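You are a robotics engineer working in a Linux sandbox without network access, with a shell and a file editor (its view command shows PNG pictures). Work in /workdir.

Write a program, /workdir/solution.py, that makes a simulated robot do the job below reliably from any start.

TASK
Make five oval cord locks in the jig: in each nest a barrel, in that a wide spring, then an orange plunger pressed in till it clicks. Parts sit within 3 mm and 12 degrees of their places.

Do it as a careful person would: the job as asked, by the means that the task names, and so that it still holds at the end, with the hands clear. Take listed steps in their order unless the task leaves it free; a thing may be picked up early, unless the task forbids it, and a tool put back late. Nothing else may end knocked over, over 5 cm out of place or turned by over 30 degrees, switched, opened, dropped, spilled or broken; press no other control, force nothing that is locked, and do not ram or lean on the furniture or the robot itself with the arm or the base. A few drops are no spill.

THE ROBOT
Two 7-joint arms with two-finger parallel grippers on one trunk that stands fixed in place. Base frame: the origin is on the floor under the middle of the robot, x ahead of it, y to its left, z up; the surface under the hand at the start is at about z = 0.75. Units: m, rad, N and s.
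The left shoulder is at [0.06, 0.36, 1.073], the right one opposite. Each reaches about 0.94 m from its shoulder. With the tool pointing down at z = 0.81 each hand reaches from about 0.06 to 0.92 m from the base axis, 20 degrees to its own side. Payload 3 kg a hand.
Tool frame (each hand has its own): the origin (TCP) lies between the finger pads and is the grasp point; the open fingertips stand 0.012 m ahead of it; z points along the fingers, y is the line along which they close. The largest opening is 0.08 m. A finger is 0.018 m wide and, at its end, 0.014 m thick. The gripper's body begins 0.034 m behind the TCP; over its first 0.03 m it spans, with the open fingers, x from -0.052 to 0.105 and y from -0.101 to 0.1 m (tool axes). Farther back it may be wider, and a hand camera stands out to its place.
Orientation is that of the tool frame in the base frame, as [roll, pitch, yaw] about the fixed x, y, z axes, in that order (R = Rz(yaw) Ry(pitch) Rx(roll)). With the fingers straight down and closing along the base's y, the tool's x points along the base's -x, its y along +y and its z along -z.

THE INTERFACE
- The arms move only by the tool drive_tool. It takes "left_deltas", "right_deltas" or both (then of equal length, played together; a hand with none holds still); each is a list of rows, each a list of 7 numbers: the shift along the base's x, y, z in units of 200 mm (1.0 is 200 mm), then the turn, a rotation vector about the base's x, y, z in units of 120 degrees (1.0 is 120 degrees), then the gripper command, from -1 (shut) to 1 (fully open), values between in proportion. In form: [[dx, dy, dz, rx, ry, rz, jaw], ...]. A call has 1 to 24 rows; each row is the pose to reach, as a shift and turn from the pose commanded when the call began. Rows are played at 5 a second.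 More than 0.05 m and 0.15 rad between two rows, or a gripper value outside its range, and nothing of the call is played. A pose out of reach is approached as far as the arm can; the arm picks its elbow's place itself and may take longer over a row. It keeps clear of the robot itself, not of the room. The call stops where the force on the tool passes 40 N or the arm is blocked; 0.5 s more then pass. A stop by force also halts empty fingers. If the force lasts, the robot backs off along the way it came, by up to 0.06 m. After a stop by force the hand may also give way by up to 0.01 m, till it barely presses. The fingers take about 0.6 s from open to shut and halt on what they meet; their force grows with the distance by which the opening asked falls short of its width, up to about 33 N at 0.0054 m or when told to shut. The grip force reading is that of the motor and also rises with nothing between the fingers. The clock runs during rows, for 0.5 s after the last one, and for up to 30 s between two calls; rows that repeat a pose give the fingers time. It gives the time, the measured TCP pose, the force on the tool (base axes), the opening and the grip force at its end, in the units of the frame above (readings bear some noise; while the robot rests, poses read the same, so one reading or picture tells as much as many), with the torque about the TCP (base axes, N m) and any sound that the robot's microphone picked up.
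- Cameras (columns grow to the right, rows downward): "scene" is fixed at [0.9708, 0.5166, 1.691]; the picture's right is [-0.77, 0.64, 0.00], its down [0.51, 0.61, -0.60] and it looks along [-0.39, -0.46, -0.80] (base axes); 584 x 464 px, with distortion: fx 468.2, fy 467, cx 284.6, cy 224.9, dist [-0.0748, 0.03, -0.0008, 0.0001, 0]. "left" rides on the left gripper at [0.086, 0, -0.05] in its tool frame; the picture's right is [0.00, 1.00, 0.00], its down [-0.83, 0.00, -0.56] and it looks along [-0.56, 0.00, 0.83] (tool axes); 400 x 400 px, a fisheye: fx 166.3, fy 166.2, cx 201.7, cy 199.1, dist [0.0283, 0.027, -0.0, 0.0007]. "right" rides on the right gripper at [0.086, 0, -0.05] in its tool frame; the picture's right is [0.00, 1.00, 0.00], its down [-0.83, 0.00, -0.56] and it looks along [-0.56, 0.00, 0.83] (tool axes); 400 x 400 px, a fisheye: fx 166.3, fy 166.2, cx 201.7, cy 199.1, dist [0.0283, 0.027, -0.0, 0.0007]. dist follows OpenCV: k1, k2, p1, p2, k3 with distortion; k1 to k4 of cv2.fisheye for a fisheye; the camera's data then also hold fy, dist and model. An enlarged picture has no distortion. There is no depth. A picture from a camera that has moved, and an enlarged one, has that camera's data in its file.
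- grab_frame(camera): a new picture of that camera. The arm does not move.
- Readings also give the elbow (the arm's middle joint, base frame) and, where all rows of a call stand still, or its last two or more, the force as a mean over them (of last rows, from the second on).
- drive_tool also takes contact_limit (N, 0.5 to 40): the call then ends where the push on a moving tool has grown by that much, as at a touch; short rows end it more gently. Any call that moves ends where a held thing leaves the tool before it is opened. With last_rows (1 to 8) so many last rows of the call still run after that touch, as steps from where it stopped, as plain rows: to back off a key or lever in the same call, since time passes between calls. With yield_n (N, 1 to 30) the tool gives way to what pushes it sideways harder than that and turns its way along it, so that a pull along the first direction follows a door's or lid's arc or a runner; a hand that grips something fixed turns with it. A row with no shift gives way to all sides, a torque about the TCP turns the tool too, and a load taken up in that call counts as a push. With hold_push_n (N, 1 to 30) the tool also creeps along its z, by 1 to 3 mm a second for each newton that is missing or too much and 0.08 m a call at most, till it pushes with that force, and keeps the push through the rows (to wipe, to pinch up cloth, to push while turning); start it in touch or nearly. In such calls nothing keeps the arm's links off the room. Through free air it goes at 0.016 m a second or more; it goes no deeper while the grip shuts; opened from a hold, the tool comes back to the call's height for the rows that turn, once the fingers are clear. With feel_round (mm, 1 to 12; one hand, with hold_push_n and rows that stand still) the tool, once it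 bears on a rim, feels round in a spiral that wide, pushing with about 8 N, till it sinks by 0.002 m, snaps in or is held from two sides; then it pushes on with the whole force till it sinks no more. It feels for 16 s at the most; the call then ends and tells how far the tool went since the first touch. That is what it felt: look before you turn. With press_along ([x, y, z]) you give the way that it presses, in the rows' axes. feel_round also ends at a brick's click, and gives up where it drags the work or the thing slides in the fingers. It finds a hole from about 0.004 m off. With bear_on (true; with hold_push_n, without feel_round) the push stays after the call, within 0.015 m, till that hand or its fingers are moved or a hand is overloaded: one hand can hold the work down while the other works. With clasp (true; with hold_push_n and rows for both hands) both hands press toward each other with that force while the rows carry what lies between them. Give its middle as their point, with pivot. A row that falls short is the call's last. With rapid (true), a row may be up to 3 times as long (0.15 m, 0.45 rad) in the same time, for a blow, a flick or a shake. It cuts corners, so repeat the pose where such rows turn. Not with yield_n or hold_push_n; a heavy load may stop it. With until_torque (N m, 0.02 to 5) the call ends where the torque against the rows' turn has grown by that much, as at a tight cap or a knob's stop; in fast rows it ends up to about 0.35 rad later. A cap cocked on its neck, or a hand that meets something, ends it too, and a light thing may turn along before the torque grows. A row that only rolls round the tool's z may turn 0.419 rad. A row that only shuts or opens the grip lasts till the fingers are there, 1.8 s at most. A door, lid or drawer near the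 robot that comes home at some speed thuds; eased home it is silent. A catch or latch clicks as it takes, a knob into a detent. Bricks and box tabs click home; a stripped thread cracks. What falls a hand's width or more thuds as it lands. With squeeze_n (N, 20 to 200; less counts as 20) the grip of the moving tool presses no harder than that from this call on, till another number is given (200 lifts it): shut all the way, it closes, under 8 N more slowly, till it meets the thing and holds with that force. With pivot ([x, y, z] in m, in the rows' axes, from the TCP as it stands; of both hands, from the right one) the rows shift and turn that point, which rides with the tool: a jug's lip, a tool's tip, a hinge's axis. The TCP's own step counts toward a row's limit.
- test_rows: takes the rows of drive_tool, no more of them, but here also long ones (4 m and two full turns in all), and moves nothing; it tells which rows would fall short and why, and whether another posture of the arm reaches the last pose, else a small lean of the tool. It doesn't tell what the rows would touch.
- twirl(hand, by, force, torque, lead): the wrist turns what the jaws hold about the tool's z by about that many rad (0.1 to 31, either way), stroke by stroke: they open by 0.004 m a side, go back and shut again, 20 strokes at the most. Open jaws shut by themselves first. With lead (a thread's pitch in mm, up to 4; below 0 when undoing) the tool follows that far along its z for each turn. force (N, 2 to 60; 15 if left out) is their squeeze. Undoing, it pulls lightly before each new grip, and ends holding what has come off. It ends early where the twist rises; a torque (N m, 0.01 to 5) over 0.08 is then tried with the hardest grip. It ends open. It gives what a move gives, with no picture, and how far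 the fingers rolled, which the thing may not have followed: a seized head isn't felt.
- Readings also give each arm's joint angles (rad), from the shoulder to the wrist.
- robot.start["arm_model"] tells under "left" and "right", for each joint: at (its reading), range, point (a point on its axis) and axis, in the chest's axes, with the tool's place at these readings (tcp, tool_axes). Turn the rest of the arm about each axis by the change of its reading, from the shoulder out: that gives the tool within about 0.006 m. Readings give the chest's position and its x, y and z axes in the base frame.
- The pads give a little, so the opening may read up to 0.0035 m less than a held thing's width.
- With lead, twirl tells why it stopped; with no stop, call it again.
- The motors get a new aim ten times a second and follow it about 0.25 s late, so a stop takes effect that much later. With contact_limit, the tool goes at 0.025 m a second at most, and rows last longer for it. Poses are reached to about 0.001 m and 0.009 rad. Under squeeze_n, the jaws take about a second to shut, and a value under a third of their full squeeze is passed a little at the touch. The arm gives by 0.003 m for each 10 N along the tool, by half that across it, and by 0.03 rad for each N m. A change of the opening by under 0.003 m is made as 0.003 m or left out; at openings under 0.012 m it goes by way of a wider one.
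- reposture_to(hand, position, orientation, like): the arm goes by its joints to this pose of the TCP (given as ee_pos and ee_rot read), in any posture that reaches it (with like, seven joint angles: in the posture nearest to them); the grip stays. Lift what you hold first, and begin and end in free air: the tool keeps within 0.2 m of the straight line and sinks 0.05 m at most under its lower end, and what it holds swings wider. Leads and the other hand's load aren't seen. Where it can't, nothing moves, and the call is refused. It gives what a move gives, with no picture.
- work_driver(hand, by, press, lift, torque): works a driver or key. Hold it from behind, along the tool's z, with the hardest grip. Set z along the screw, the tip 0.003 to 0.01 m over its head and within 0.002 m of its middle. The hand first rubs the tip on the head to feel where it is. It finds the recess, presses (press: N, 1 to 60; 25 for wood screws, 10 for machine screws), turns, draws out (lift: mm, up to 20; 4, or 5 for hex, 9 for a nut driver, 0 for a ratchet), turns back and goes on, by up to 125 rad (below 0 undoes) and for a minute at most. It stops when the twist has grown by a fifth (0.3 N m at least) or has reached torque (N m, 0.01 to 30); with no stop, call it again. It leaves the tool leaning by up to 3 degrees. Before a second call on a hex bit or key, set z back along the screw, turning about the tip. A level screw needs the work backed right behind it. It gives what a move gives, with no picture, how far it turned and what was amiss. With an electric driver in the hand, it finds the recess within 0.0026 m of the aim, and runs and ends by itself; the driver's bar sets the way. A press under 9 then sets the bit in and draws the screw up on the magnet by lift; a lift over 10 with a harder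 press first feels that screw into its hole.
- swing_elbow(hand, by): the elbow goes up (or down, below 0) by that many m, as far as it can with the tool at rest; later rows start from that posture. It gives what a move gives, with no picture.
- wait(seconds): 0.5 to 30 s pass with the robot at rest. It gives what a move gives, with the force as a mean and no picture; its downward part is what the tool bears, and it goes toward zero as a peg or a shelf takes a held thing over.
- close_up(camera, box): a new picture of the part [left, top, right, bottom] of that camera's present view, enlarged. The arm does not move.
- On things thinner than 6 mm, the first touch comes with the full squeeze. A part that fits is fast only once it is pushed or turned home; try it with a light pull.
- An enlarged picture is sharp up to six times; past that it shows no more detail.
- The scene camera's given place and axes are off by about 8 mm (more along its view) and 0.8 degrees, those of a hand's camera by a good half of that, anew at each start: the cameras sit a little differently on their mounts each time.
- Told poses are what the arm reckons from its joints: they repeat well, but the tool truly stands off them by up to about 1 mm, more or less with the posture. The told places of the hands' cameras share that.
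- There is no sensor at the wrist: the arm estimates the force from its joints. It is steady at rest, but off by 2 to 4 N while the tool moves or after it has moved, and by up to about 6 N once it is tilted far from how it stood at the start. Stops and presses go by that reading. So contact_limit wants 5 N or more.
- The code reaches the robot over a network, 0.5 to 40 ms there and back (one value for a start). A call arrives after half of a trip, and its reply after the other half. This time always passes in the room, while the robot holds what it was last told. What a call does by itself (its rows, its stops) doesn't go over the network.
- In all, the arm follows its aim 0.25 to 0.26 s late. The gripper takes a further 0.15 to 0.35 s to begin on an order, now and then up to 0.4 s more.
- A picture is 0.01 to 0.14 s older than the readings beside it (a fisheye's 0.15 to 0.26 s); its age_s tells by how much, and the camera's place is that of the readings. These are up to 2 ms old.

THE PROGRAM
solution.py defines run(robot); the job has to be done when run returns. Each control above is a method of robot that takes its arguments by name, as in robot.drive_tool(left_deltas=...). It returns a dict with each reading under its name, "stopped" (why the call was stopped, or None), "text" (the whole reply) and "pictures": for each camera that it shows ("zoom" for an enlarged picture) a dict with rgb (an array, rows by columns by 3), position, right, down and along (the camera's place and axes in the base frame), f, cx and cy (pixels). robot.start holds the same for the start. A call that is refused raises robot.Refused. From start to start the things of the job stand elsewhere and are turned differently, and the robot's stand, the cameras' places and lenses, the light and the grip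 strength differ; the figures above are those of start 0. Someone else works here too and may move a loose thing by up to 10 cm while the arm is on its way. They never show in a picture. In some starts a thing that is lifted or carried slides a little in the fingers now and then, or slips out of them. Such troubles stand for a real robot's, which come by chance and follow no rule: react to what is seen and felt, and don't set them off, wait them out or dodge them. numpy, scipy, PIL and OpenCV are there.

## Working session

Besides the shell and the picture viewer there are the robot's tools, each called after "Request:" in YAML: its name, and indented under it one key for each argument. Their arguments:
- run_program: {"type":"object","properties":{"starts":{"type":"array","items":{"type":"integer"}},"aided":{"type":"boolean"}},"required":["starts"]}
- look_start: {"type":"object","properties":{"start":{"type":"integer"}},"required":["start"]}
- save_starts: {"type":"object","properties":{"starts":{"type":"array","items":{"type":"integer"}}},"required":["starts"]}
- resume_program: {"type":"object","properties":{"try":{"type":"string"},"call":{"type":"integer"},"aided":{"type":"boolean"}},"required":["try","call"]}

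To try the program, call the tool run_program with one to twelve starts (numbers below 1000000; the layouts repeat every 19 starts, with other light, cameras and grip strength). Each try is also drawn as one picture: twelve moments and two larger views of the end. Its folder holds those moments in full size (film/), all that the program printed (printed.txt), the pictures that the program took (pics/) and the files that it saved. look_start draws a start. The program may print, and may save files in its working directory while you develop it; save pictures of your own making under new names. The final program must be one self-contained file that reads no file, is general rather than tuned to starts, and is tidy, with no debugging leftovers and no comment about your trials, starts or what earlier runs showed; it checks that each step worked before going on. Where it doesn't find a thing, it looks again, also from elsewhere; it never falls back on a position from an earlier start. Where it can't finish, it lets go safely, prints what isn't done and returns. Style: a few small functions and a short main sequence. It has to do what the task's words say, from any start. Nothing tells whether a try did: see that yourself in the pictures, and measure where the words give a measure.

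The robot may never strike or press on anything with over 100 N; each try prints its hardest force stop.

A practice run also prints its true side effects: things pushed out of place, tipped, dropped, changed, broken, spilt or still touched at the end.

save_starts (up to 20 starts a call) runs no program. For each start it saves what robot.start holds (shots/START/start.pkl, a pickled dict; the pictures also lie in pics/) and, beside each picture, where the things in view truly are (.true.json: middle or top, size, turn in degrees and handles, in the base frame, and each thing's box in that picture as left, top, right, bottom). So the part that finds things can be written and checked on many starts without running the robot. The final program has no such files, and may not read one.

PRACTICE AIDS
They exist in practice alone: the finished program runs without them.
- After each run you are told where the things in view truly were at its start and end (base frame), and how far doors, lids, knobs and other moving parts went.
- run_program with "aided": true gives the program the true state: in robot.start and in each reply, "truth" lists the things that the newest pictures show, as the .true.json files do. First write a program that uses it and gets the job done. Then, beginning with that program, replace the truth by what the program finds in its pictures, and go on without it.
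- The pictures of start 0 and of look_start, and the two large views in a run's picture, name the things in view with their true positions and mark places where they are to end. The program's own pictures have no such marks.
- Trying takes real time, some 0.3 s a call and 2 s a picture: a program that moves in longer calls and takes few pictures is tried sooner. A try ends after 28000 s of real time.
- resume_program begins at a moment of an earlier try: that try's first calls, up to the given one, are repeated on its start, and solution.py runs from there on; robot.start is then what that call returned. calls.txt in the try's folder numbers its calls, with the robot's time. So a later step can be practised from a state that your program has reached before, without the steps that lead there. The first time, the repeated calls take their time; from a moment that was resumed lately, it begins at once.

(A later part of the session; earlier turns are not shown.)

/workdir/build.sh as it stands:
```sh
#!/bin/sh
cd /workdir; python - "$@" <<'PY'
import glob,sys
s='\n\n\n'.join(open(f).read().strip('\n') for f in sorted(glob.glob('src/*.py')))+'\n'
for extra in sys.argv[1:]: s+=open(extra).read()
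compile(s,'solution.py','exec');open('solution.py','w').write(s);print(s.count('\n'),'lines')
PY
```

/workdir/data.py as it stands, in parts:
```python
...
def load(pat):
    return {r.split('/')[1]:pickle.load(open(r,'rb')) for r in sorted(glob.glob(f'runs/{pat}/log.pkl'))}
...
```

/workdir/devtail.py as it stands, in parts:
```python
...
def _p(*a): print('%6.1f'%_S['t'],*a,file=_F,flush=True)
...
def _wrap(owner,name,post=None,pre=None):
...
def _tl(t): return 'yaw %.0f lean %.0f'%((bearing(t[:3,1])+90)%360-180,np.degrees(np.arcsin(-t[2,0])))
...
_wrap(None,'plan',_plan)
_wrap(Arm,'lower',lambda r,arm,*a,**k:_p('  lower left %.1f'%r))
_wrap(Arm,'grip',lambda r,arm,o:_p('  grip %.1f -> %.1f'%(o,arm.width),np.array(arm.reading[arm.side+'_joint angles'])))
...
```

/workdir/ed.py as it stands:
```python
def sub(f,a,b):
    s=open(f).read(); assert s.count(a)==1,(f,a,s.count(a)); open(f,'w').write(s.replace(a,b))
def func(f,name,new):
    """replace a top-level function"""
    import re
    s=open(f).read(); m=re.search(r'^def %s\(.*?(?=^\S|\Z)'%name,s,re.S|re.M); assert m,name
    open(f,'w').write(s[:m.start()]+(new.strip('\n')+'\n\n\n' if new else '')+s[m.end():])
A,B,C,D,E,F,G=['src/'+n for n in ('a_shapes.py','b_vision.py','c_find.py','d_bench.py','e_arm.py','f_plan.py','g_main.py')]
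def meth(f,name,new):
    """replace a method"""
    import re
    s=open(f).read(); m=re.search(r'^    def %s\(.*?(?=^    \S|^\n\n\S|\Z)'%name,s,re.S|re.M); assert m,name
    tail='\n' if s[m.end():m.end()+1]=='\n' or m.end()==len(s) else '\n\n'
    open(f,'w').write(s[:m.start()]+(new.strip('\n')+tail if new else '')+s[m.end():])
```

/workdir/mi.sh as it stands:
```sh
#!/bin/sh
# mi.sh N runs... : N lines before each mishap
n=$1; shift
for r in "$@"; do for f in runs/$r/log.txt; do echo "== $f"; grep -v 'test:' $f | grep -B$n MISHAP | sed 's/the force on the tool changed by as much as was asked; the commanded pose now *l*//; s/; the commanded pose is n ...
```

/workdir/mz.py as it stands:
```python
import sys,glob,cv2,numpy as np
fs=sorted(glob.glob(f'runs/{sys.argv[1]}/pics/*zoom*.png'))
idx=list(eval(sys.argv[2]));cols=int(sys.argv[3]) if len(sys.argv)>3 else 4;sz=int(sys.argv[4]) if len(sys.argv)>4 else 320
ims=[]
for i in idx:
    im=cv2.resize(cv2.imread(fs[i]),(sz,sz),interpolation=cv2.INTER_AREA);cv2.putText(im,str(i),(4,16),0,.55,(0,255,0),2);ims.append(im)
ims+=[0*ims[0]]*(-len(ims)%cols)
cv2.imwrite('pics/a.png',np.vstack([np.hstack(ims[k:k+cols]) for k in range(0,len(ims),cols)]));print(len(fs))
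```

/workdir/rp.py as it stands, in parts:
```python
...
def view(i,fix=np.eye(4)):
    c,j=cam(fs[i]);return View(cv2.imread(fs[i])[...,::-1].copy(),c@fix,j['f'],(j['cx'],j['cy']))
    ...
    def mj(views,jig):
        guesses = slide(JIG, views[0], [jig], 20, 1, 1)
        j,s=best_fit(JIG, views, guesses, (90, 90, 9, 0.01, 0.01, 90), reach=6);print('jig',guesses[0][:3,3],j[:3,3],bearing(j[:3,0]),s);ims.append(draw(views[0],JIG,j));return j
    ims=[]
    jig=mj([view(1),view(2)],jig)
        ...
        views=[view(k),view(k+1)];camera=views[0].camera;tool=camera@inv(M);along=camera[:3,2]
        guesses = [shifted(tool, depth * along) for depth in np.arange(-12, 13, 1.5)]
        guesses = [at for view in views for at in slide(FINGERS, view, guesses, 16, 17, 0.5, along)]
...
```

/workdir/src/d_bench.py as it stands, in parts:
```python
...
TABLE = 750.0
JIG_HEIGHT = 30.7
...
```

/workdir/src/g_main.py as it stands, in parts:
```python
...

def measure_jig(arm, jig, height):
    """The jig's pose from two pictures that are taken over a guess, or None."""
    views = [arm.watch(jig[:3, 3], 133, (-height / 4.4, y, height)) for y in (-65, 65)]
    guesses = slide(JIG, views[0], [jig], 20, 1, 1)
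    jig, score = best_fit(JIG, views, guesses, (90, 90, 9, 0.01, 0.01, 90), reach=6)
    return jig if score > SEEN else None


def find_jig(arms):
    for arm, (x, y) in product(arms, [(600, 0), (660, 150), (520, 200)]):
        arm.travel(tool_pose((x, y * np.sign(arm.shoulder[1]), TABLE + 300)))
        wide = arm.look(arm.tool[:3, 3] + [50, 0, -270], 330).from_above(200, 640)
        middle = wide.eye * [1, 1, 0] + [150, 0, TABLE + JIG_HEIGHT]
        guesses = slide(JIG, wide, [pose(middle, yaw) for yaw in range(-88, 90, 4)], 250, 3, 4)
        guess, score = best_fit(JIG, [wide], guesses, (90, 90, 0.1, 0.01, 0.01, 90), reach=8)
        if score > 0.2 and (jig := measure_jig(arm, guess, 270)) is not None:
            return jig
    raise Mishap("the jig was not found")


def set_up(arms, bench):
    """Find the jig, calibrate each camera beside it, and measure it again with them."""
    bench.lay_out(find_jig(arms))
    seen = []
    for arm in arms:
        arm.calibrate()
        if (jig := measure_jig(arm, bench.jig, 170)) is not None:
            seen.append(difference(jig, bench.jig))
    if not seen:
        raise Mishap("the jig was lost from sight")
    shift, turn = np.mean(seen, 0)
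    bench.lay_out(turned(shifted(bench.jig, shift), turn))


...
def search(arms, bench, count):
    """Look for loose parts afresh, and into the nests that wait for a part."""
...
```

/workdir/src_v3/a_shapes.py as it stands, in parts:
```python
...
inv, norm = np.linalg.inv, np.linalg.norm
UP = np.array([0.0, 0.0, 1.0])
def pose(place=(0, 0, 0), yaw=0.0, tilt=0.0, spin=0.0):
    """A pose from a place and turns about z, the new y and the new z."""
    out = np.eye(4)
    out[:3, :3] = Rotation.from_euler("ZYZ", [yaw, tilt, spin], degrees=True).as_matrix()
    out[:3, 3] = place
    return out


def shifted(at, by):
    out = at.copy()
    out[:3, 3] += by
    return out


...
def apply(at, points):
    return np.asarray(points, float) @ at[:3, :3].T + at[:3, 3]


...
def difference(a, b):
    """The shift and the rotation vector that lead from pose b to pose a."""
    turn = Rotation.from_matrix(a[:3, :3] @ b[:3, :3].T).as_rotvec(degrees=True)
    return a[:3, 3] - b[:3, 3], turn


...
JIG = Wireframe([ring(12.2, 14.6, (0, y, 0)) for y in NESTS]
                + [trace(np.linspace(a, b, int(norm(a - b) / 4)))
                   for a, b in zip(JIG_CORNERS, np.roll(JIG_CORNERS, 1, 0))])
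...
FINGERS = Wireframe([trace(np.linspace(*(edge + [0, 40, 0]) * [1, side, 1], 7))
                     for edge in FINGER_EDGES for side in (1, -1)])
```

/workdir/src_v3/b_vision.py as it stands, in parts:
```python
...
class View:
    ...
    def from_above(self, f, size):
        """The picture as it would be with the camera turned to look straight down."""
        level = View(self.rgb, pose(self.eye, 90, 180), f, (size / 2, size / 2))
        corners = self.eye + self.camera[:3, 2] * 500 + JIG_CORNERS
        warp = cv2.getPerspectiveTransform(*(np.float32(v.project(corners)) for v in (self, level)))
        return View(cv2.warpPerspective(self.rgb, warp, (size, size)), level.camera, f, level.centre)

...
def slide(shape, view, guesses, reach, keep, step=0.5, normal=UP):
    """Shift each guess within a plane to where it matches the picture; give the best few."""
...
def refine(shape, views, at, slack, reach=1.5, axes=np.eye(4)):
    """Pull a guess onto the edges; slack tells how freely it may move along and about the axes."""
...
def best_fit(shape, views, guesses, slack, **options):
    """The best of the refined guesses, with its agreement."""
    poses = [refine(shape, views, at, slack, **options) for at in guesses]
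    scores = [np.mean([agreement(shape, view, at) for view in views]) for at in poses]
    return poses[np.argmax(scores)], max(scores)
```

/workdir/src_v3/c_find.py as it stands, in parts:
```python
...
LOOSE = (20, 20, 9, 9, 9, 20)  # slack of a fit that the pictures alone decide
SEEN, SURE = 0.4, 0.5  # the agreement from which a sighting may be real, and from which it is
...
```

View /workdir/pics/a.png

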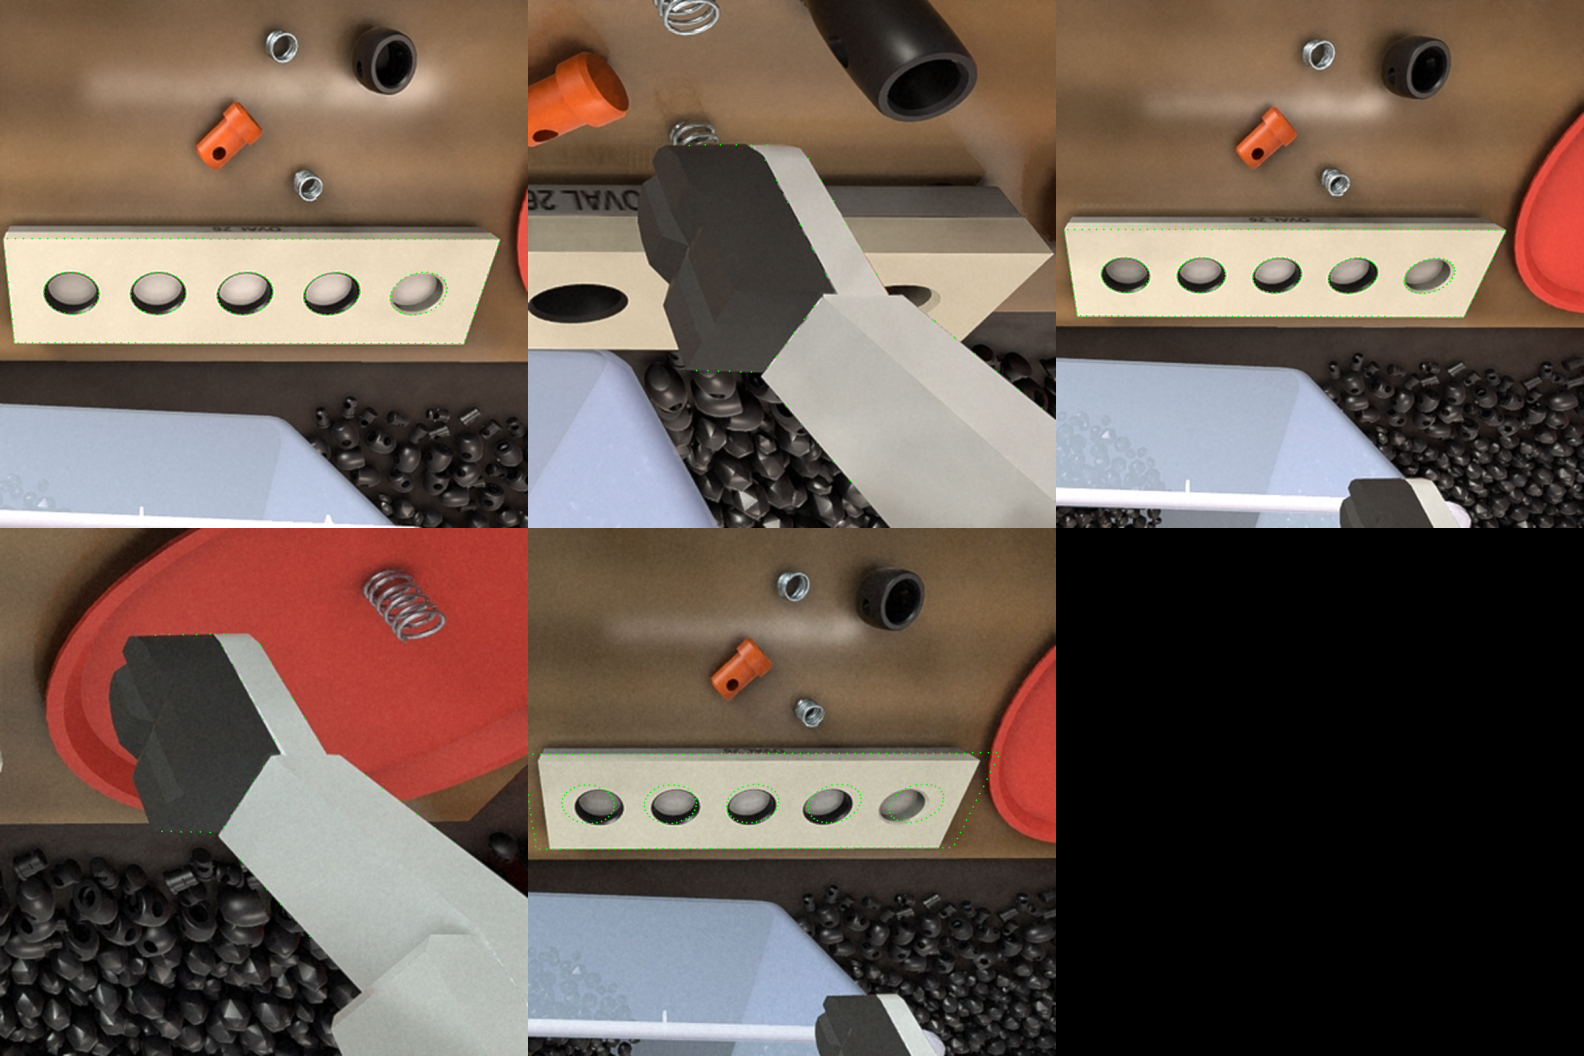

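```bash
cd /workdir && python - <<'E'
import pickle,numpy as np
np.set_printoptions(precision=1,suppress=True,linewidth=170)
m=pickle.load(open('mounts.pkl','rb'));print(type(m),len(m));k=list(m)[0];print(k,m[k] if isinstance(m,dict) else '')
try:
    A=np.array(list(m.values()));print(A.shape,A.std(0)*[1e3,1e3,1e3,57,57,57][:A.shape[1]],abs(A).max(0)*[1e3,1e3,1e3,57,57,57][:A.shape[1]])
except Exception as e: print(e)
E
grep -h 'JIG' runs/01[0246]*/log.txt | awk '{print $4,$6}' | sort | uniq -c | awk '{printf "%s:%s(%s) ",$2,$3,$1}' | sed 's/measure_jig/m/g'; echo; grep -h FINGERS runs/01[0246]*/log.txt | awk '{print $6}' | sort | uniq -c | awk '{printf "%s(%s) ",$2,$1}'
python - <<'E'
import pickle,glob,numpy as np
from scipy.spatial.transform import Rotation as R
np.set_printoptions(precision=1,suppress=True,linewidth=170)
M=np.eye(4);M[:3,:3]=R.from_matrix(np.transpose([[0,1,0],[-.8261,0,-.5636],[-.5636,0,.8261]])).as_matrix();M[:3,3]=86,0,-50
A={}
for f in glob.glob('runs/01[0246]*/log.pkl'):
    for e in pickle.load(open(f,'rb'))[11:24]:
        d=np.linalg.inv(e['tool']@M)@e['camera'];A[f.split('_')[1],e['side']]=np.r_[d[:3,3],R.from_matrix(d[:3,:3]).as_rotvec(degrees=True)]
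A=np.array(list(A.values()));print();print(len(A),A.mean(0),A.std(0),abs(A).max(0));print(np.sort(A[:,2]))
E
```

```text
<class 'dict'> 12
('007_start19', 'right') [ 0.  0.  0. -0. -0. -0.]
(12, 6) [2.5 1.6 3.6 0.3 0.3 0.3] [4.  3.  6.1 0.6 0.7 0.6]
find_jig:0.70(1) find_jig:0.80(1) find_jig:0.85(1) find_jig:0.87(1) find_jig/set_up:0.32(1) find_jig/set_up:0.37(1) find_jig/set_up:0.38(1) find_jig/set_up:0.43(2) find_jig/set_up:0.45(1) find_jig/set_up:0.46(1) find_jig/set_up:0.48(1) find_jig/set_up:0.49(2) find_jig/set_up:0.60(1) find_jig/set_up:0.61(1) find_jig/set_up:0.64(1) find_jig/set_up:0.66(1) find_jig/set_up:0.67(1) find_jig/set_up:0.68(1) find_jig/set_up:0.69(2) find_jig/set_up:0.71(1) find_jig/set_up:0.72(1) find_jig/set_up:0.73(1) find_jig/set_up:0.74(1) m:0.63(1) m:0.65(1) m:0.66(1) m:0.67(2) m:0.68(1) m:0.76(1) m:0.78(2) m:0.80(2) m:0.81(2) m:0.83(2) m:0.84(1) m:0.85(5) m:0.86(2) m:0.87(2) m:0.88(6) m:0.89(4) m:0.90(2) m:0.91(5) set_up:0.89(1) set_up:0.90(2) set_up:0.92(1) 
0.82(2) 0.83(3) 0.84(6) 0.85(7) 0.86(11) 0.87(15) 
38 [ 0.1  1.  -0.3  0.1 -0.1  0. ] [3.3 2.7 5.4 0.3 0.3 0.3] [ 9.2  6.5 11.9  0.8  0.7  0.6]
[-11.9 -11.7  -9.8  -6.7  -6.4  -5.6  -5.1  -4.3  -4.1  -3.8  -3.8  -3.3  -3.2  -2.6  -1.9  -1.8  -1.   -0.4   0.1   0.2   0.3   0.5   0.6   1.    1.7   2.    2.7   2.9
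   3.7   4.1   4.4   4.7   4.7   5.7   6.9   7.   10.9  11.6]
```

```bash
cd /workdir && python - <<'E'
from ed import *
sub(G,'''    guesses = slide(JIG, views[0], [jig], 20, 1, 1)
    jig, score = best_fit(JIG, views, guesses, (90, 90, 9, 0.01, 0.01, 90), reach=6)
    return jig if score > SEEN else None''','''    guesses = slide(JIG, views[0], [shifted(jig, z * UP) for z in range(-24, 25, 3)], 35, 4, 1)
    jig, score = best_fit(JIG, views, guesses, (90, 90, 9, 0.01, 0.01, 90), reach=4)
    return jig if score > SURE else None''')
sub(E,'np.arange(-12, 13, 1.5)]','np.arange(-21, 22, 1.5)]')
E
cat > rp2.py <<'E'
import sys,glob
sys.argv=['', '019_start54'];src=open('rp.py').read().split("if __name__")[0];exec(src)
J={0:(685,30),3:(735,-70),6:(735,-20),8:(635,-120),11:(735,-120),13:(785,-20),16:(635,80)}
for ks,v in (((1,4,7,9,18),(685,-20)),((2,12,15),(785,-70)),((5,10),(685,-70)),((14,17),(735,30))): J.update({k:v for k in ks})
for d in sorted(glob.glob('runs/01[02469]_*')):
    fs=sorted(glob.glob(d+'/pics/*zoom*.png'));T=np.r_[J[int(d.split('start')[1])%19],780.7]
    wide=view(0).from_above(200,640)
    middle = wide.eye * [1, 1, 0] + [150, 0, TABLE + JIG_HEIGHT]
    guesses = slide(JIG, wide, [pose(middle, yaw) for yaw in range(-88, 90, 4)], 250, 3, 4)
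    jig, score = best_fit(JIG, [wide], guesses, (90, 90, 0.1, 0.01, 0.01, 90), reach=8);o='%-12s %.2f %s'%(d[5:],score,(jig[:3,3]-T).round())
    def mj(views,jig):
        global o
        guesses = slide(JIG, views[0], [shifted(jig, z * UP) for z in range(-24, 25, 3)], 35, 4, 1)
        j,s=best_fit(JIG, views, guesses, (90, 90, 9, 0.01, 0.01, 90), reach=4);o+=' | %.2f %s'%(s,(j[:3,3]-T).round(1));return j
    jig=mj([view(1),view(2)],jig)
    for k in (3,7) if d[5:8] in('016','019') else ():
        views=[view(k),view(k+1)];camera=views[0].camera;tool=camera@inv(M);along=camera[:3,2]
        guesses = [shifted(tool, depth * along) for depth in np.arange(-21, 22, 1.5)]
        guesses = [at for view in views for at in slide(FINGERS, view, guesses, 16, 17, 0.5, along)]
        seen, score = best_fit(FINGERS, views, guesses, (9, 9, 9, 1, 1, 1));seen=refine(FINGERS, views, seen, LOOSE, reach=0.4)
        fix=inv(M)@inv(seen)@camera;o+=' c%.2f %.0f'%(score,fix[2,3])
        mj([view(k+2,fix),view(k+3,fix)],jig)
    print(' '.join(o.split()),flush=True)
E
python rp2.py
```

```text
010_start1 0.68 [-9. -1. 0.] | 0.80 [-9.2 -0.8 2.3]
010_start2 0.38 [-1. -0. 0.] | 0.80 [-4.5 0.7 0.6]
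010_start3 0.70 [-6. -5. -0.] | 0.73 [-0.6 -4.5 -5.7]
010_start4 0.73 [ 0. -3. 0.] | 0.87 [ 0.6 -1.4 0.4]
012_start0 0.67 [ 3. -5. 0.] | 0.79 [ 1.9 -4.6 3.2]
012_start13 0.43 [-6. 5. 0.] | 0.79 [-8.5 6.6 3.4]
012_start15 0.31 [-5. 4. 0.] | 0.83 [-2.7 3.2 0.7]
012_start5 0.49 [-6. 7. -0.] | 0.59 [-4.4 6.5 -6.7]
012_start7 0.59 [-5. 2. 0.] | 0.84 [-8.9 3.8 9.2]
012_start8 0.74 [-1. -2. 0.] | 0.89 [ 1.2 -1.8 -2.5]
014_start10 0.38 [ 2. -1. 0.] | 0.66 [2.5 0.6 1. ]
014_start11 0.65 [ 2. -1. 0.] | 0.70 [ 1.3 0.7 -0.4]
014_start13 0.43 [-6. 5. 0.] | 0.82 [-8.5 6.6 3.4]
014_start18 0.69 [-1. 3. -0.] | 0.87 [ 1.2 4.2 -2.6]
014_start5 0.49 [-6. 6. -0.] | 0.69 [-3.8 6.5 -6.6]
014_start9 0.43 [ 1. -2. 0.] | 0.72 [ 1. -1.7 1.7]
016_start0 0.68 [ 3. -6. 0.] | 0.79 [ 1.7 -4.7 3.2] c0.83 1 | 0.89 [-2. -0.4 -0.2] c0.87 -2 | 0.89 [-1.8 -1.5 1. ]
016_start12 0.67 [-1. 7. -0.] | 0.87 [ 9.3 6.7 -10.2] c0.85 -12 | 0.91 [ 0.6 -0. -1.5] c0.85 -6 | 0.87 [-1.1 1. 0.9]
016_start14 0.60 [ 2. 2. -0.] | 0.85 [ 3.2 3.5 -2.2] c0.86 -4 | 0.87 [-1.5 0.3 0.2] c0.84 0 | 0.84 [-1.6 -1.7 0.6]
016_start16 0.72 [-3. -2. 0.] | 0.81 [-2.7 -1.2 2.4] c0.85 3 | 0.91 [-1.8 -0.2 0. ] c0.86 6 | 0.90 [-0.5 -2.3 1.4]
016_start17 0.48 [-0. 4. -0.] | 0.86 [-0.3 5.1 -3.5] c0.82 -3 | 0.87 [-0.2 -0.6 -0.2] c0.84 -2 | 0.88 [-1.1 -0.1 1. ]
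016_start6 0.38 [ 4. -1. 0.] | 0.82 [-1.1 -0.6 4.7] c0.87 4 | 0.84 [ 0.2 -1.5 -0.3] c0.85 11 | 0.90 [ 0. -0.3 0.8]
019_start38 0.84 [-5. -4. 0.] | 0.81 [-3.2 -2.6 0.4] c0.87 2 | 0.90 [-0.6 -1.4 -0.8] c0.85 -2 | 0.92 [0.3 0.5 0.3]
019_start46 0.48 [-1. 4. -0.] | 0.88 [ 2.5 3.9 -7.3] c0.84 -8 | 0.89 [-0.8 0.3 0.3] c0.84 -4 | 0.91 [-1.7 -1.1 1.6]
019_start50 0.37 [ 6. -2. 0.] | 0.72 [ 1.8 -2.5 2.2] c0.84 1 | 0.79 [ 0.8 -0.2 0.4] c0.83 -3 | 0.78 [-0.3 1.9 1. ]
019_start52 0.51 [0. 2. 0.] | 0.85 [-1.9 3.4 3.4] c0.87 4 | 0.90 [-0.6 0.5 -0.4] c0.85 7 | 0.92 [-2. -0.2 0.8]
019_start54 0.49 [ 2. -3. 0.] | 0.88 [-2.4 -2.4 11.7] c0.84 11 | 0.89 [-0.2 -1.6 0.4] c0.85 0 | 0.89 [ 1. -0.3 1.2]
019_start55 0.66 [-3. -3. -0.] | 0.89 [-1.5 -1.7 -1.3] c0.85 -1 | 0.88 [-0.9 -1. 0.2] c0.84 6 | 0.89 [ 0. -0.8 0.9]
```

```bash
cd /workdir && python - <<'E'
from ed import *
sub(G,'''def measure_jig(arm, jig, height):
    """The jig's pose from two pictures that are taken over a guess, or None."""''','''def measure_jig(arm, jig, height, least):
    """The jig's pose from two pictures taken over a guess, or None if they agree less than that."""''')
sub(G,'return jig if score > SURE else None','return jig if score > least else None')
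sub(G,'measure_jig(arm, guess, 270)','measure_jig(arm, guess, 270, SEEN)')
sub(G,'measure_jig(arm, bench.jig, 170)','measure_jig(arm, bench.jig, 170, 0.6)')
sub('devtail.py','''_wrap(Arm,'lower',''','''def _play(r,arm,tools,**k):
    if r=='out of reach': _p('   SHORT',arm.side,'holding' if arm.holding else '',_tl(tools[-1]),tools[-1][:3,3],*difference(arm.tool,tools[-1]),np.array(arm.reading[arm.side+'_joint angles']))
    e=arm.reading['right_elbow']
    if arm.bench.jig is not None:
        d=norm((apply(arm.bench.jig,(-335,-620,0))[:2]*[1,-1]-np.array(e[:2])*[1e3,-1e3]).clip(0))
        if d<170: _p('   ELBOW %.0f'%d,e,np.array(arm.reading['right_joint angles']))
_wrap(Arm,'play',_play)
_wrap(Arm,'lower',''')
E
./build.sh devtail.py
```

```text
1293 lines
```

Request:
run_program:
  starts: [54,55,46,39,40,41,42,43]
  aided: true

```text
start 54: the program ran to its end; ended at 1634 s after 702 calls; force stops 0; side effects: none; picture: runs/020_start54/film.png
truly, at the start (base frame, m): oval barrel middle [0.475, 0.18, 0.773], turned 101.0 degrees; wide spring middle [0.552, 0.305, 0.768], turned 160.0 degrees; oval barrel middle [0.425, -0.152, 0.76], turned 89.0 degrees; wide spring middle [0.582, 0.108, 0.766], turned -145.0 degrees; oval barrel middle [0.491, 0.267, 0.773], turned -68.0 degrees; wide spring middle [0.547, 0.419, 0.757], turned -85.0 degrees; oval barrel middle [0.425, -0.076, 0.76], turned 97.0 degrees; wide spring middle [0.448, 0.313, 0.756], turned -92.0 degrees; oval barrel middle [0.526, 0.13, 0.773], turned -162.0 degrees; wide spring middle [0.521, 0.086, 0.766], turned 60.0 degrees; oval plunger middle [0.593, -0.091, 0.766], turned -7.0 degrees; oval plunger middle [0.655, -0.19, 0.766], turned -138.0 degrees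; oval plunger middle [0.56, 0.066, 0.766], turned -133.0 degrees; oval plunger middle [0.66, -0.141, 0.766], turned -10.0 degrees; oval plunger middle [0.519, -0.181, 0.766], turned -108.0 degrees; cord lock leaflet middle [0.715, -0.39, 0.883], turned -165.0 degrees
truly, at the end (base frame, m): oval barrel middle [0.635, 0.127, 0.785], turned 91.0 degrees; oval barrel middle [0.635, -0.012, 0.785], turned -90.0 degrees; oval barrel middle [0.636, 0.172, 0.785], turned -90.0 degrees; wide spring middle [0.636, 0.173, 0.781], turned -164.0 degrees; oval barrel middle [0.636, 0.081, 0.785], turned -90.0 degrees; oval barrel middle [0.636, 0.035, 0.785], turned 90.0 degrees; oval plunger middle [0.636, 0.035, 0.803], turned 90.0 degrees; oval plunger middle [0.635, 0.127, 0.803], turned 93.0 degrees; oval plunger middle [0.636, 0.081, 0.803], turned 91.0 degrees; oval plunger middle [0.636, 0.172, 0.803], turned 90.0 degrees; oval plunger middle [0.635, -0.012, 0.803], turned 89.0 degrees; tall cupboard left door middle [0.308, -0.701, 0.956], turned to 0.0 degrees (shut 0.0, open 100.0); cord lock leaflet middle [0.715, -0.39, 0.883], turned -165.0 degrees
truly, parts that move: tall cupboard left door turns from 0 (shut) to 100 (open) degrees: 0 at the start, 0 to 0 on the way, 0 at the end
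Looking again: the left hand did not arrive (stopped in row 13 (left hand): the held thing left the tool; the commanded pose is now the measured one).
Looking again: the right hand did not arrive (out of reach).
Looking again: no grip on the plunger is free.
All five cord locks are made.
time 1634 pics 213 cpu 347

start 55: the program ran to its end; ended at 1264 s after 539 calls; force stops 0; side effects: none; picture: runs/020_start55/film.png
truly, at the start (base frame, m): oval barrel middle [0.565, 0.138, 0.773], turned -43.0 degrees; wide spring middle [0.584, 0.069, 0.766], turned 174.0 degrees; oval barrel middle [0.635, -0.15, 0.773], turned 169.0 degrees; wide spring middle [0.649, 0.158, 0.766], turned 156.0 degrees; oval barrel middle [0.674, 0.095, 0.773], turned 94.0 degrees; wide spring middle [0.609, 0.308, 0.766], turned -102.0 degrees; oval barrel middle [0.528, -0.217, 0.76], turned -74.0 degrees; wide spring middle [0.57, 0.178, 0.766], turned 70.0 degrees; oval barrel middle [0.605, -0.076, 0.773], turned -56.0 degrees; wide spring middle [0.577, -0.021, 0.766], turned -166.0 degrees; oval plunger middle [0.698, -0.271, 0.766], turned 177.0 degrees; oval plunger middle [0.589, -0.14, 0.766], turned -24.0 degrees; oval plunger middle [0.627, 0.012, 0.766], turned -60.0 degrees; oval plunger middle [0.738, -0.154, 0.766], turned 17.0 degrees; oval plunger middle [0.588, -0.26, 0.766], turned -139.0 degrees; cord lock board middle [0.675, 0.03, 0.759], turned -90.0 degrees
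truly, at the end (base frame, m): oval barrel middle [0.735, 0.075, 0.785], turned -90.0 degrees; oval barrel middle [0.736, 0.03, 0.785], turned 91.0 degrees; oval barrel middle [0.736, -0.015, 0.785], turned 91.0 degrees; wide spring middle [0.736, 0.122, 0.781], turned -59.0 degrees; oval barrel middle [0.735, -0.061, 0.785], turned 90.0 degrees; wide spring middle [0.735, 0.075, 0.781], turned -45.0 degrees; oval barrel middle [0.736, 0.122, 0.785], turned -90.0 degrees; wide spring middle [0.737, -0.062, 0.781], turned 80.0 degrees; oval plunger middle [0.735, -0.061, 0.803], turned 94.0 degrees; oval plunger middle [0.735, 0.075, 0.803], turned 91.0 degrees; oval plunger middle [0.736, 0.122, 0.803], turned 90.0 degrees; oval plunger middle [0.736, 0.03, 0.803], turned 90.0 degrees; oval plunger middle [0.736, -0.015, 0.803], turned 92.0 degrees; tall cupboard left door middle [0.408, -0.751, 0.956], turned to 0.0 degrees (shut 0.0, open 100.0)
truly, parts that move: tall cupboard left door turns from 0 (shut) to 100 (open) degrees: 0 at the start, 0 to 0 on the way, 0 at the end
Looking again: the barrel is not where it was seen.
All five cord locks are made.
time 1264 pics 162 cpu 277

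start 46: the program ran to its end; ended at 1185 s after 546 calls; force stops 0; side effects: none; picture: runs/020_start46/film.png
truly, at the start (base frame, m): oval barrel middle [0.497, -0.054, 0.773], turned 48.0 degrees; wide spring middle [0.684, 0.146, 0.766], turned -12.0 degrees; oval barrel middle [0.502, 0.031, 0.773], turned -24.0 degrees; wide spring middle [0.654, 0.032, 0.766], turned 129.0 degrees; oval barrel middle [0.594, 0.124, 0.775], turned 83.0 degrees; wide spring middle [0.645, 0.197, 0.766], turned 30.0 degrees; oval barrel middle [0.6, -0.275, 0.773], turned 90.0 degrees; wide spring middle [0.564, -0.122, 0.766], turned -98.0 degrees; oval barrel middle [0.549, -0.373, 0.773], turned 148.0 degrees; wide spring middle [0.462, -0.199, 0.766], turned -32.0 degrees; oval plunger middle [0.549, -0.222, 0.766], turned 24.0 degrees; oval plunger middle [0.555, -0.414, 0.766], turned 102.0 degrees; oval plunger middle [0.442, -0.318, 0.759], turned 46.0 degrees; oval plunger middle [0.555, -0.178, 0.766], turned 29.0 degrees; oval plunger middle [0.49, -0.362, 0.766], turned 158.0 degrees; cord lock board middle [0.575, -0.12, 0.759], turned -90.0 degrees
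truly, at the end (base frame, m): oval barrel middle [0.635, -0.028, 0.785], turned -90.0 degrees; wide spring middle [0.635, -0.075, 0.781], turned -87.0 degrees; oval barrel middle [0.636, -0.166, 0.785], turned -90.0 degrees; oval barrel middle [0.635, -0.074, 0.785], turned 89.0 degrees; wide spring middle [0.636, -0.027, 0.781], turned 31.0 degrees; oval barrel middle [0.636, -0.119, 0.785], turned 91.0 degrees; oval barrel middle [0.636, -0.211, 0.785], turned 91.0 degrees; oval plunger middle [0.635, -0.074, 0.803], turned 89.0 degrees; oval plunger middle [0.636, -0.211, 0.803], turned 92.0 degrees; oval plunger middle [0.636, -0.119, 0.803], turned 91.0 degrees; oval plunger middle [0.635, -0.028, 0.803], turned 90.0 degrees; oval plunger middle [0.636, -0.166, 0.803], turned 91.0 degrees
All five cord locks are made.
time 1185 pics 154 cpu 204

start 39: the program ran to its end; ended at 1157 s after 519 calls; force stops 0; side effects: none; picture: runs/020_start39/film.png
truly, at the start (base frame, m): oval barrel middle [0.536, 0.117, 0.773], turned 71.0 degrees; wide spring middle [0.486, 0.02, 0.756], turned 83.0 degrees; oval barrel middle [0.695, 0.216, 0.775], turned 17.0 degrees; wide spring middle [0.634, -0.039, 0.766], turned -158.0 degrees; oval barrel middle [0.57, -0.068, 0.773], turned -137.0 degrees; wide spring middle [0.544, 0.309, 0.757], turned -11.0 degrees; oval barrel middle [0.532, 0.173, 0.773], turned -165.0 degrees; wide spring middle [0.526, -0.052, 0.766], turned 21.0 degrees; oval barrel middle [0.618, -0.156, 0.773], turned 127.0 degrees; wide spring middle [0.708, 0.145, 0.766], turned 148.0 degrees; oval plunger middle [0.624, 0.076, 0.766], turned 113.0 degrees; oval plunger middle [0.654, -0.199, 0.766], turned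 -153.0 degrees; oval plunger middle [0.62, -0.099, 0.766], turned -69.0 degrees; oval plunger middle [0.614, -0.293, 0.766], turned -136.0 degrees; oval plunger middle [0.582, -0.198, 0.766], turned -65.0 degrees; cord lock board middle [0.625, -0.02, 0.759], turned -90.0 degrees
truly, at the end (base frame, m): oval barrel middle [0.685, 0.072, 0.785], turned 90.0 degrees; wide spring middle [0.685, -0.02, 0.781], turned -135.0 degrees; oval barrel middle [0.686, 0.026, 0.785], turned -90.0 degrees; wide spring middle [0.685, -0.066, 0.781], turned 177.0 degrees; oval barrel middle [0.686, -0.02, 0.785], turned 90.0 degrees; wide spring middle [0.686, 0.07, 0.781], turned -110.0 degrees; oval barrel middle [0.686, -0.066, 0.785], turned 91.0 degrees; wide spring middle [0.686, -0.112, 0.781], turned 3.0 degrees; oval barrel middle [0.686, -0.112, 0.785], turned 90.0 degrees; wide spring middle [0.685, 0.027, 0.781], turned 172.0 degrees; oval plunger middle [0.685, 0.072, 0.803], turned 90.0 degrees; oval plunger middle [0.686, -0.066, 0.803], turned 92.0 degrees; oval plunger middle [0.686, 0.026, 0.803], turned 89.0 degrees; oval plunger middle [0.686, -0.112, 0.803], turned 90.0 degrees; oval plunger middle [0.686, -0.02, 0.803], turned 90.0 degrees
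All five cord locks are made.
time 1157 pics 149 cpu 214

start 40: the program ran to its end; ended at 1031 s after 467 calls; force stops 0; side effects: none; picture: runs/020_start40/film.png
truly, at the start (base frame, m): oval barrel middle [0.724, -0.028, 0.773], turned -29.0 degrees; wide spring middle [0.718, -0.151, 0.766], turned 146.0 degrees; oval barrel middle [0.779, 0.156, 0.775], turned -168.0 degrees; wide spring middle [0.659, -0.081, 0.766], turned 60.0 degrees; oval barrel middle [0.63, -0.138, 0.773], turned -66.0 degrees; wide spring middle [0.779, 0.29, 0.757], turned 43.0 degrees; oval barrel middle [0.628, -0.192, 0.773], turned 142.0 degrees; wide spring middle [0.602, 0.081, 0.757], turned -46.0 degrees; oval barrel middle [0.615, -0.33, 0.773], turned -100.0 degrees; wide spring middle [0.835, 0.063, 0.766], turned -176.0 degrees; oval plunger middle [0.769, -0.314, 0.766], turned -143.0 degrees; oval plunger middle [0.697, -0.281, 0.766], turned 118.0 degrees; oval plunger middle [0.63, 0.027, 0.766], turned 102.0 degrees; oval plunger middle [0.702, -0.204, 0.766], turned -138.0 degrees; oval plunger middle [0.732, -0.101, 0.766], turned -92.0 degrees; cord lock barrel middle [0.836, 0.302, 0.758], turned -149.0 degrees
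truly, at the end (base frame, m): oval barrel middle [0.785, 0.022, 0.785], turned 90.0 degrees; wide spring middle [0.786, -0.161, 0.781], turned 93.0 degrees; oval barrel middle [0.785, -0.024, 0.785], turned 90.0 degrees; wide spring middle [0.786, -0.116, 0.781], turned 26.0 degrees; oval barrel middle [0.785, -0.069, 0.785], turned -90.0 degrees; oval barrel middle [0.786, -0.116, 0.785], turned 90.0 degrees; wide spring middle [0.786, -0.07, 0.781], turned 147.0 degrees; oval barrel middle [0.785, -0.161, 0.785], turned -90.0 degrees; wide spring middle [0.786, 0.022, 0.781], turned 179.0 degrees; oval plunger middle [0.785, -0.161, 0.803], turned 90.0 degrees; oval plunger middle [0.786, -0.116, 0.803], turned 89.0 degrees; oval plunger middle [0.785, 0.022, 0.803], turned 89.0 degrees; oval plunger middle [0.785, -0.069, 0.803], turned 88.0 degrees; oval plunger middle [0.785, -0.024, 0.803], turned 93.0 degrees
All five cord locks are made.
time 1031 pics 139 cpu 206

start 41: the program ran to its end; ended at 1154 s after 531 calls; force stops 0; side effects: none; picture: runs/020_start41/film.png
truly, at the start (base frame, m): oval barrel middle [0.531, 0.16, 0.76], turned -83.0 degrees; wide spring middle [0.574, 0.067, 0.766], turned 108.0 degrees; oval barrel middle [0.749, 0.138, 0.775], turned -102.0 degrees; wide spring middle [0.539, -0.028, 0.756], turned -101.0 degrees; oval barrel middle [0.674, 0.018, 0.773], turned -82.0 degrees; wide spring middle [0.625, 0.241, 0.766], turned 85.0 degrees; oval barrel middle [0.647, -0.115, 0.773], turned 174.0 degrees; wide spring middle [0.609, -0.106, 0.766], turned -132.0 degrees; oval barrel middle [0.642, 0.062, 0.773], turned 167.0 degrees; wide spring middle [0.569, -0.133, 0.766], turned -27.0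 degrees; oval plunger middle [0.578, -0.314, 0.766], turned 145.0 degrees; oval plunger middle [0.603, -0.257, 0.766], turned -97.0 degrees; oval plunger middle [0.575, -0.19, 0.766], turned -90.0 degrees; oval plunger middle [0.553, -0.239, 0.763], turned -63.0 degrees; oval plunger middle [0.538, -0.072, 0.757], turned 161.0 degrees; cord lock board middle [0.675, -0.07, 0.759], turned -90.0 degrees
truly, at the end (base frame, m): oval barrel middle [0.735, -0.023, 0.785], turned 91.0 degrees; wide spring middle [0.734, 0.023, 0.781], turned 132.0 degrees; oval barrel middle [0.735, 0.022, 0.785], turned -91.0 degrees; wide spring middle [0.735, -0.07, 0.781], turned 0.0 degrees; oval barrel middle [0.736, -0.116, 0.785], turned -90.0 degrees; wide spring middle [0.735, -0.023, 0.781], turned -25.0 degrees; oval barrel middle [0.736, -0.162, 0.785], turned 91.0 degrees; wide spring middle [0.736, -0.116, 0.781], turned -124.0 degrees; oval barrel middle [0.735, -0.07, 0.785], turned 91.0 degrees; wide spring middle [0.737, -0.162, 0.781], turned -143.0 degrees; oval plunger middle [0.736, -0.162, 0.803], turned 91.0 degrees; oval plunger middle [0.736, -0.116, 0.803], turned 91.0 degrees; oval plunger middle [0.735, -0.023, 0.803], turned 92.0 degrees; oval plunger middle [0.735, -0.07, 0.803], turned 90.0 degrees; oval plunger middle [0.735, 0.022, 0.803], turned -90.0 degrees
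All five cord locks are made.
time 1154 pics 153 cpu 207

start 42: the program ran to its end; ended at 1181 s after 518 calls; force stops 0; side effects: none; picture: runs/020_start42/film.png
truly, at the start (base frame, m): oval barrel middle [0.514, 0.043, 0.773], turned -16.0 degrees; wide spring middle [0.747, 0.117, 0.757], turned -73.0 degrees; oval barrel middle [0.48, -0.106, 0.76], turned 81.0 degrees; wide spring middle [0.717, 0.138, 0.766], turned 43.0 degrees; oval barrel middle [0.693, 0.221, 0.775], turned -36.0 degrees; wide spring middle [0.719, 0.282, 0.766], turned 3.0 degrees; oval barrel middle [0.597, -0.286, 0.773], turned 138.0 degrees; wide spring middle [0.754, 0.181, 0.756], turned -107.0 degrees; oval barrel middle [0.575, 0.061, 0.773], turned 73.0 degrees; wide spring middle [0.63, 0.054, 0.766], turned -84.0 degrees; oval plunger middle [0.557, -0.207, 0.766], turned 19.0 degrees; oval plunger middle [0.607, -0.096, 0.766], turned -22.0 degrees; oval plunger middle [0.626, -0.031, 0.766], turned -56.0 degrees; oval plunger middle [0.532, -0.29, 0.766], turned 53.0 degrees; oval plunger middle [0.626, -0.173, 0.766], turned 31.0 degrees; cord lock leaflet middle [0.765, -0.49, 0.883], turned -165.0 degrees
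truly, at the end (base frame, m): oval barrel middle [0.685, 0.025, 0.785], turned -89.0 degrees; oval barrel middle [0.686, -0.02, 0.785], turned -89.0 degrees; oval barrel middle [0.686, -0.065, 0.785], turned -90.0 degrees; wide spring middle [0.684, 0.072, 0.781], turned 24.0 degrees; oval barrel middle [0.685, -0.111, 0.785], turned 90.0 degrees; oval barrel middle [0.685, 0.071, 0.785], turned 90.0 degrees; oval plunger middle [0.686, -0.065, 0.803], turned 89.0 degrees; oval plunger middle [0.685, 0.025, 0.803], turned 90.0 degrees; oval plunger middle [0.685, 0.071, 0.803], turned 92.0 degrees; oval plunger middle [0.685, -0.111, 0.803], turned 89.0 degrees; oval plunger middle [0.686, -0.02, 0.803], turned 91.0 degrees
All five cord locks are made.
time 1180 pics 149 cpu 237

start 43: the program ran to its end; ended at 1321 s after 592 calls; force stops 0; side effects: none; picture: runs/020_start43/film.png
truly, at the start (base frame, m): oval barrel middle [0.475, -0.112, 0.76], turned -86.0 degrees; wide spring middle [0.491, 0.089, 0.756], turned -105.0 degrees; oval barrel middle [0.774, 0.129, 0.76], turned -93.0 degrees; wide spring middle [0.561, -0.095, 0.766], turned 21.0 degrees; oval barrel middle [0.642, 0.112, 0.775], turned -100.0 degrees; wide spring middle [0.521, 0.216, 0.766], turned 109.0 degrees; oval barrel middle [0.529, -0.194, 0.773], turned 32.0 degrees; wide spring middle [0.537, 0.176, 0.766], turned 49.0 degrees; oval barrel middle [0.605, -0.033, 0.773], turned -80.0 degrees; wide spring middle [0.727, 0.094, 0.766], turned -94.0 degrees; oval plunger middle [0.53, -0.15, 0.766], turned 40.0 degrees; oval plunger middle [0.636, -0.349, 0.766], turned -116.0 degrees; oval plunger middle [0.493, -0.345, 0.757], turned 8.0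 degrees; oval plunger middle [0.571, -0.205, 0.766], turned 45.0 degrees; oval plunger middle [0.586, -0.157, 0.766], turned 4.0 degrees; cord lock board middle [0.625, -0.07, 0.759], turned -90.0 degrees
truly, at the end (base frame, m): oval barrel middle [0.685, -0.023, 0.785], turned 90.0 degrees; wide spring middle [0.686, -0.115, 0.781], turned 158.0 degrees; oval barrel middle [0.685, -0.07, 0.785], turned 90.0 degrees; wide spring middle [0.686, -0.163, 0.781], turned -14.0 degrees; oval barrel middle [0.686, 0.022, 0.785], turned -90.0 degrees; wide spring middle [0.685, 0.021, 0.781], turned 145.0 degrees; oval barrel middle [0.686, -0.162, 0.785], turned -90.0 degrees; wide spring middle [0.685, -0.024, 0.781], turned 32.0 degrees; oval barrel middle [0.686, -0.115, 0.785], turned -90.0 degrees; oval plunger middle [0.686, 0.022, 0.803], turned 90.0 degrees; oval plunger middle [0.686, -0.162, 0.803], turned 91.0 degrees; oval plunger middle [0.686, -0.115, 0.803], turned 91.0 degrees; oval plunger middle [0.685, -0.07, 0.803], turned 90.0 degrees; oval plunger middle [0.685, -0.023, 0.803], turned 90.0 degrees
Looking again: the plunger is not where it was seen.
All five cord locks are made.
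time 1321 pics 172 cpu 274
```

```bash
cd /workdir; rm -rf src_v3; cp -r src src_v3; grep -H 'SHORT\|ELBOW\|REPOST\|blocked' runs/020*/log.txt | sed 's/runs.020_start//; s/.log.txt//' | cut -c1-200 | head -30; grep -v 'test:' runs/020_start54/log.txt | grep -B5 'MISHAP the right' | cut -c1-200; ./mi.sh 2 020_start55 020_start43; grep -h 'lower left' runs/020*/log.txt | awk '{print int($4+0.5)}' | sort -n | uniq -c | awk '{printf "%s(%s) ",$2,$1}'
```

```text
54: 884.9    SHORT right  yaw 27 lean 20 [ 648.1 -194.   807.3] [ 4.6  1.3 20.4] [ 0.6 -3.2 -0.1] [ 0.1  0.5  0.2  2.2  0.1  0.  -0.3]
54: 886.8    SHORT right  yaw 27 lean 23 [ 652.7 -192.7  877.7] [ -4.4  -1.3 -20.2] [-0.6  3.5  0.1] [ 0.1  0.4  0.2  2.2  0.1  0.1 -0.3]
54: 890.7    REPOSTURE
54:1231.9    ELBOW 136 [0.314, -0.4039, 1.2741] [-0.4  0.7  0.7  2.2 -0.4  0.1 -0.6]
54:1234.9    ELBOW 147 [0.3289, -0.3929, 1.255] [-0.3  0.8  0.6  2.2 -0.4  0.1 -0.6]
54:1236.8    ELBOW 147 [0.3289, -0.3929, 1.255] [-0.3  0.8  0.6  2.2 -0.4  0.1 -0.6]
54:1238.3    ELBOW 139 [0.3151, -0.401, 1.2728] [-0.4  0.7  0.7  2.2 -0.4  0.1 -0.6]
 877.1 PLAN plunger (656,-190) tilt 86 cpu 1.0 None
 877.1 PLAN plunger (656,-190) tilt 86 cpu 1.2 right yaw 27 lean 20 -> [484.8 -19.9 767.5] yaw -90 tilt 85 yaw 76 lean 14 held [-4.9 -0.3 10.4]
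 884.9    SHORT right  yaw 27 lean 20 [ 648.1 -194.   807.3] [ 4.6  1.3 20.4] [ 0.6 -3.2 -0.1] [ 0.1  0.5  0.2  2.2  0.1  0.  -0.3]
 886.8    SHORT right  yaw 27 lean 23 [ 652.7 -192.7  877.7] [ -4.4  -1.3 -20.2] [-0.6  3.5  0.1] [ 0.1  0.4  0.2  2.2  0.1  0.1 -0.3]
 890.7    REPOSTURE
 890.7 MISHAP the right hand did not arrive (out of reach)
== runs/020_start55/log.txt
 364.7   fit #48 see_fitted SUNK[BARREL] 0.81 [736.6 122.4 785.4] yaw 90 tilt 0 err [0.6 0.4 0.4] yaw -0 tilt 0
 377.0   fit #50 inspect BARREL 0.19 [686.7 103.1 768.3] yaw 3 tilt 91 err [-49.3 -18.9 -16.7] yaw -87 tilt 91
 377.0 MISHAP the barrel is not where it was seen
== runs/020_start43/log.txt
 988.1     heard: snap
 988.1   lower left 19.1
 993.0 MISHAP the plunger is not where it was seen
0(270) 1(31) 2(1) 6(1) 7(4) 8(1) 14(1) 18(16) 19(25) 
```

```bash
cd /workdir && cat > st.py <<'E'
import sys,glob,re,collections,numpy as np
D=collections.defaultdict(list)
for f in sorted(glob.glob(f'runs/{sys.argv[1]}/log.txt')):
    for l in open(f):
        m=re.search(r'fit #(\d+) (\S+) (\S+) (-?[\d.]+) \[.*?\] yaw \S+ tilt (\S+) ?(?:err \[(.*?)\] yaw (\S+) tilt (\S+))?',l)
        if m:
            e=np.array(m[6].split(),float) if m[6] else np.zeros(3)
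            D[m[2].split('/')[0],m[3]].append((float(m[4]),np.linalg.norm(e),f.split('/')[1].replace('_start',':')+'#'+m[1]))
for k,v in sorted(D.items()):
    print(*k,len(v),'med %.2f'%np.median([x[0] for x in v]),'low',' '.join('%.2f@%s'%(x[0],x[2]) for x in sorted(v)[:3]),'| err',' '.join('%.1f@%s'%(x[1],x[2]) for x in sorted(v,key=lambda x:-x[1])[:2]))
E
python st.py '020*'
```

```text
calibrate FINGERS 16 med 0.85 low 0.82@020:39#8 0.82@020:40#8 0.84@020:43#4 | err 0.0@020:39#4 0.0@020:39#8
insert NEST 40 med 0.79 low 0.56@020:54#59 0.59@020:43#50 0.65@020:39#40 | err 0.0@020:39#24 0.0@020:39#32
insert SUNK[BARREL] 80 med 0.77 low 0.68@020:43#167 0.68@020:39#133 0.69@020:43#123 | err 2.3@020:41#68 2.1@020:43#151
inspect BARREL 47 med 0.71 low 0.19@020:55#50 0.27@020:43#22 0.60@020:43#32 | err 95.2@020:43#22 55.4@020:55#50
inspect PLUNGER 61 med 0.79 low 0.47@020:41#121 0.68@020:43#121 0.70@020:46#147 | err 2.4@020:43#118 2.0@020:43#121
inspect SPRING 48 med 0.75 low 0.64@020:41#80 0.65@020:54#86 0.68@020:40#76 | err 2.4@020:41#66 2.4@020:41#73
measure_jig JIG 24 med 0.89 low 0.81@020:40#2 0.84@020:41#2 0.85@020:43#2 | err 0.0@020:39#2 0.0@020:39#6
pick BARREL 45 med 0.78 low 0.68@020:43#57 0.69@020:43#41 0.69@020:43#33 | err 2.7@020:43#57 2.0@020:41#59
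pick PLUNGER 59 med 0.87 low 0.42@020:41#122 0.65@020:54#174 0.72@020:43#147 | err 3.3@020:41#122 2.6@020:43#119
pick SPRING 48 med 0.78 low 0.59@020:41#81 0.63@020:46#83 0.66@020:41#92 | err 2.8@020:41#67 2.3@020:46#70
see_fitted BARREL 2 med 0.23 low 0.22@020:55#64 0.24@020:55#62 | err 45.8@020:55#62 45.5@020:55#64
see_fitted PLUNGER 12 med 0.25 low 0.20@020:43#144 0.22@020:54#171 0.23@020:54#141 | err 143.3@020:43#144 126.6@020:54#171
see_fitted SPRING 44 med 0.40 low 0.04@020:54#102 0.04@020:54#105 0.09@020:54#104 | err 104.1@020:54#107 94.3@020:54#105
see_fitted SUNK[BARREL] 84 med 0.71 low 0.16@020:55#64 0.18@020:55#62 0.56@020:39#52 | err 44.7@020:55#64 44.4@020:55#62
see_fitted SUNK[PLUNGER] 52 med 0.66 low 0.17@020:54#165 0.17@020:54#137 0.17@020:43#144 | err 135.6@020:54#143 134.6@020:43#144
see_held BARREL 83 med 0.75 low 0.41@020:43#36 0.58@020:55#24 0.66@020:43#44 | err 2.5@020:43#36 2.1@020:43#67
see_held HELD_SPRING 91 med 0.62 low 0.55@020:46#77 0.55@020:46#74 0.56@020:46#73 | err 2.7@020:46#75 2.5@020:46#74
see_held PLUNGER 80 med 0.81 low 0.71@020:39#135 0.73@020:39#134 0.75@020:43#168 | err 1.8@020:42#137 1.8@020:43#153
```

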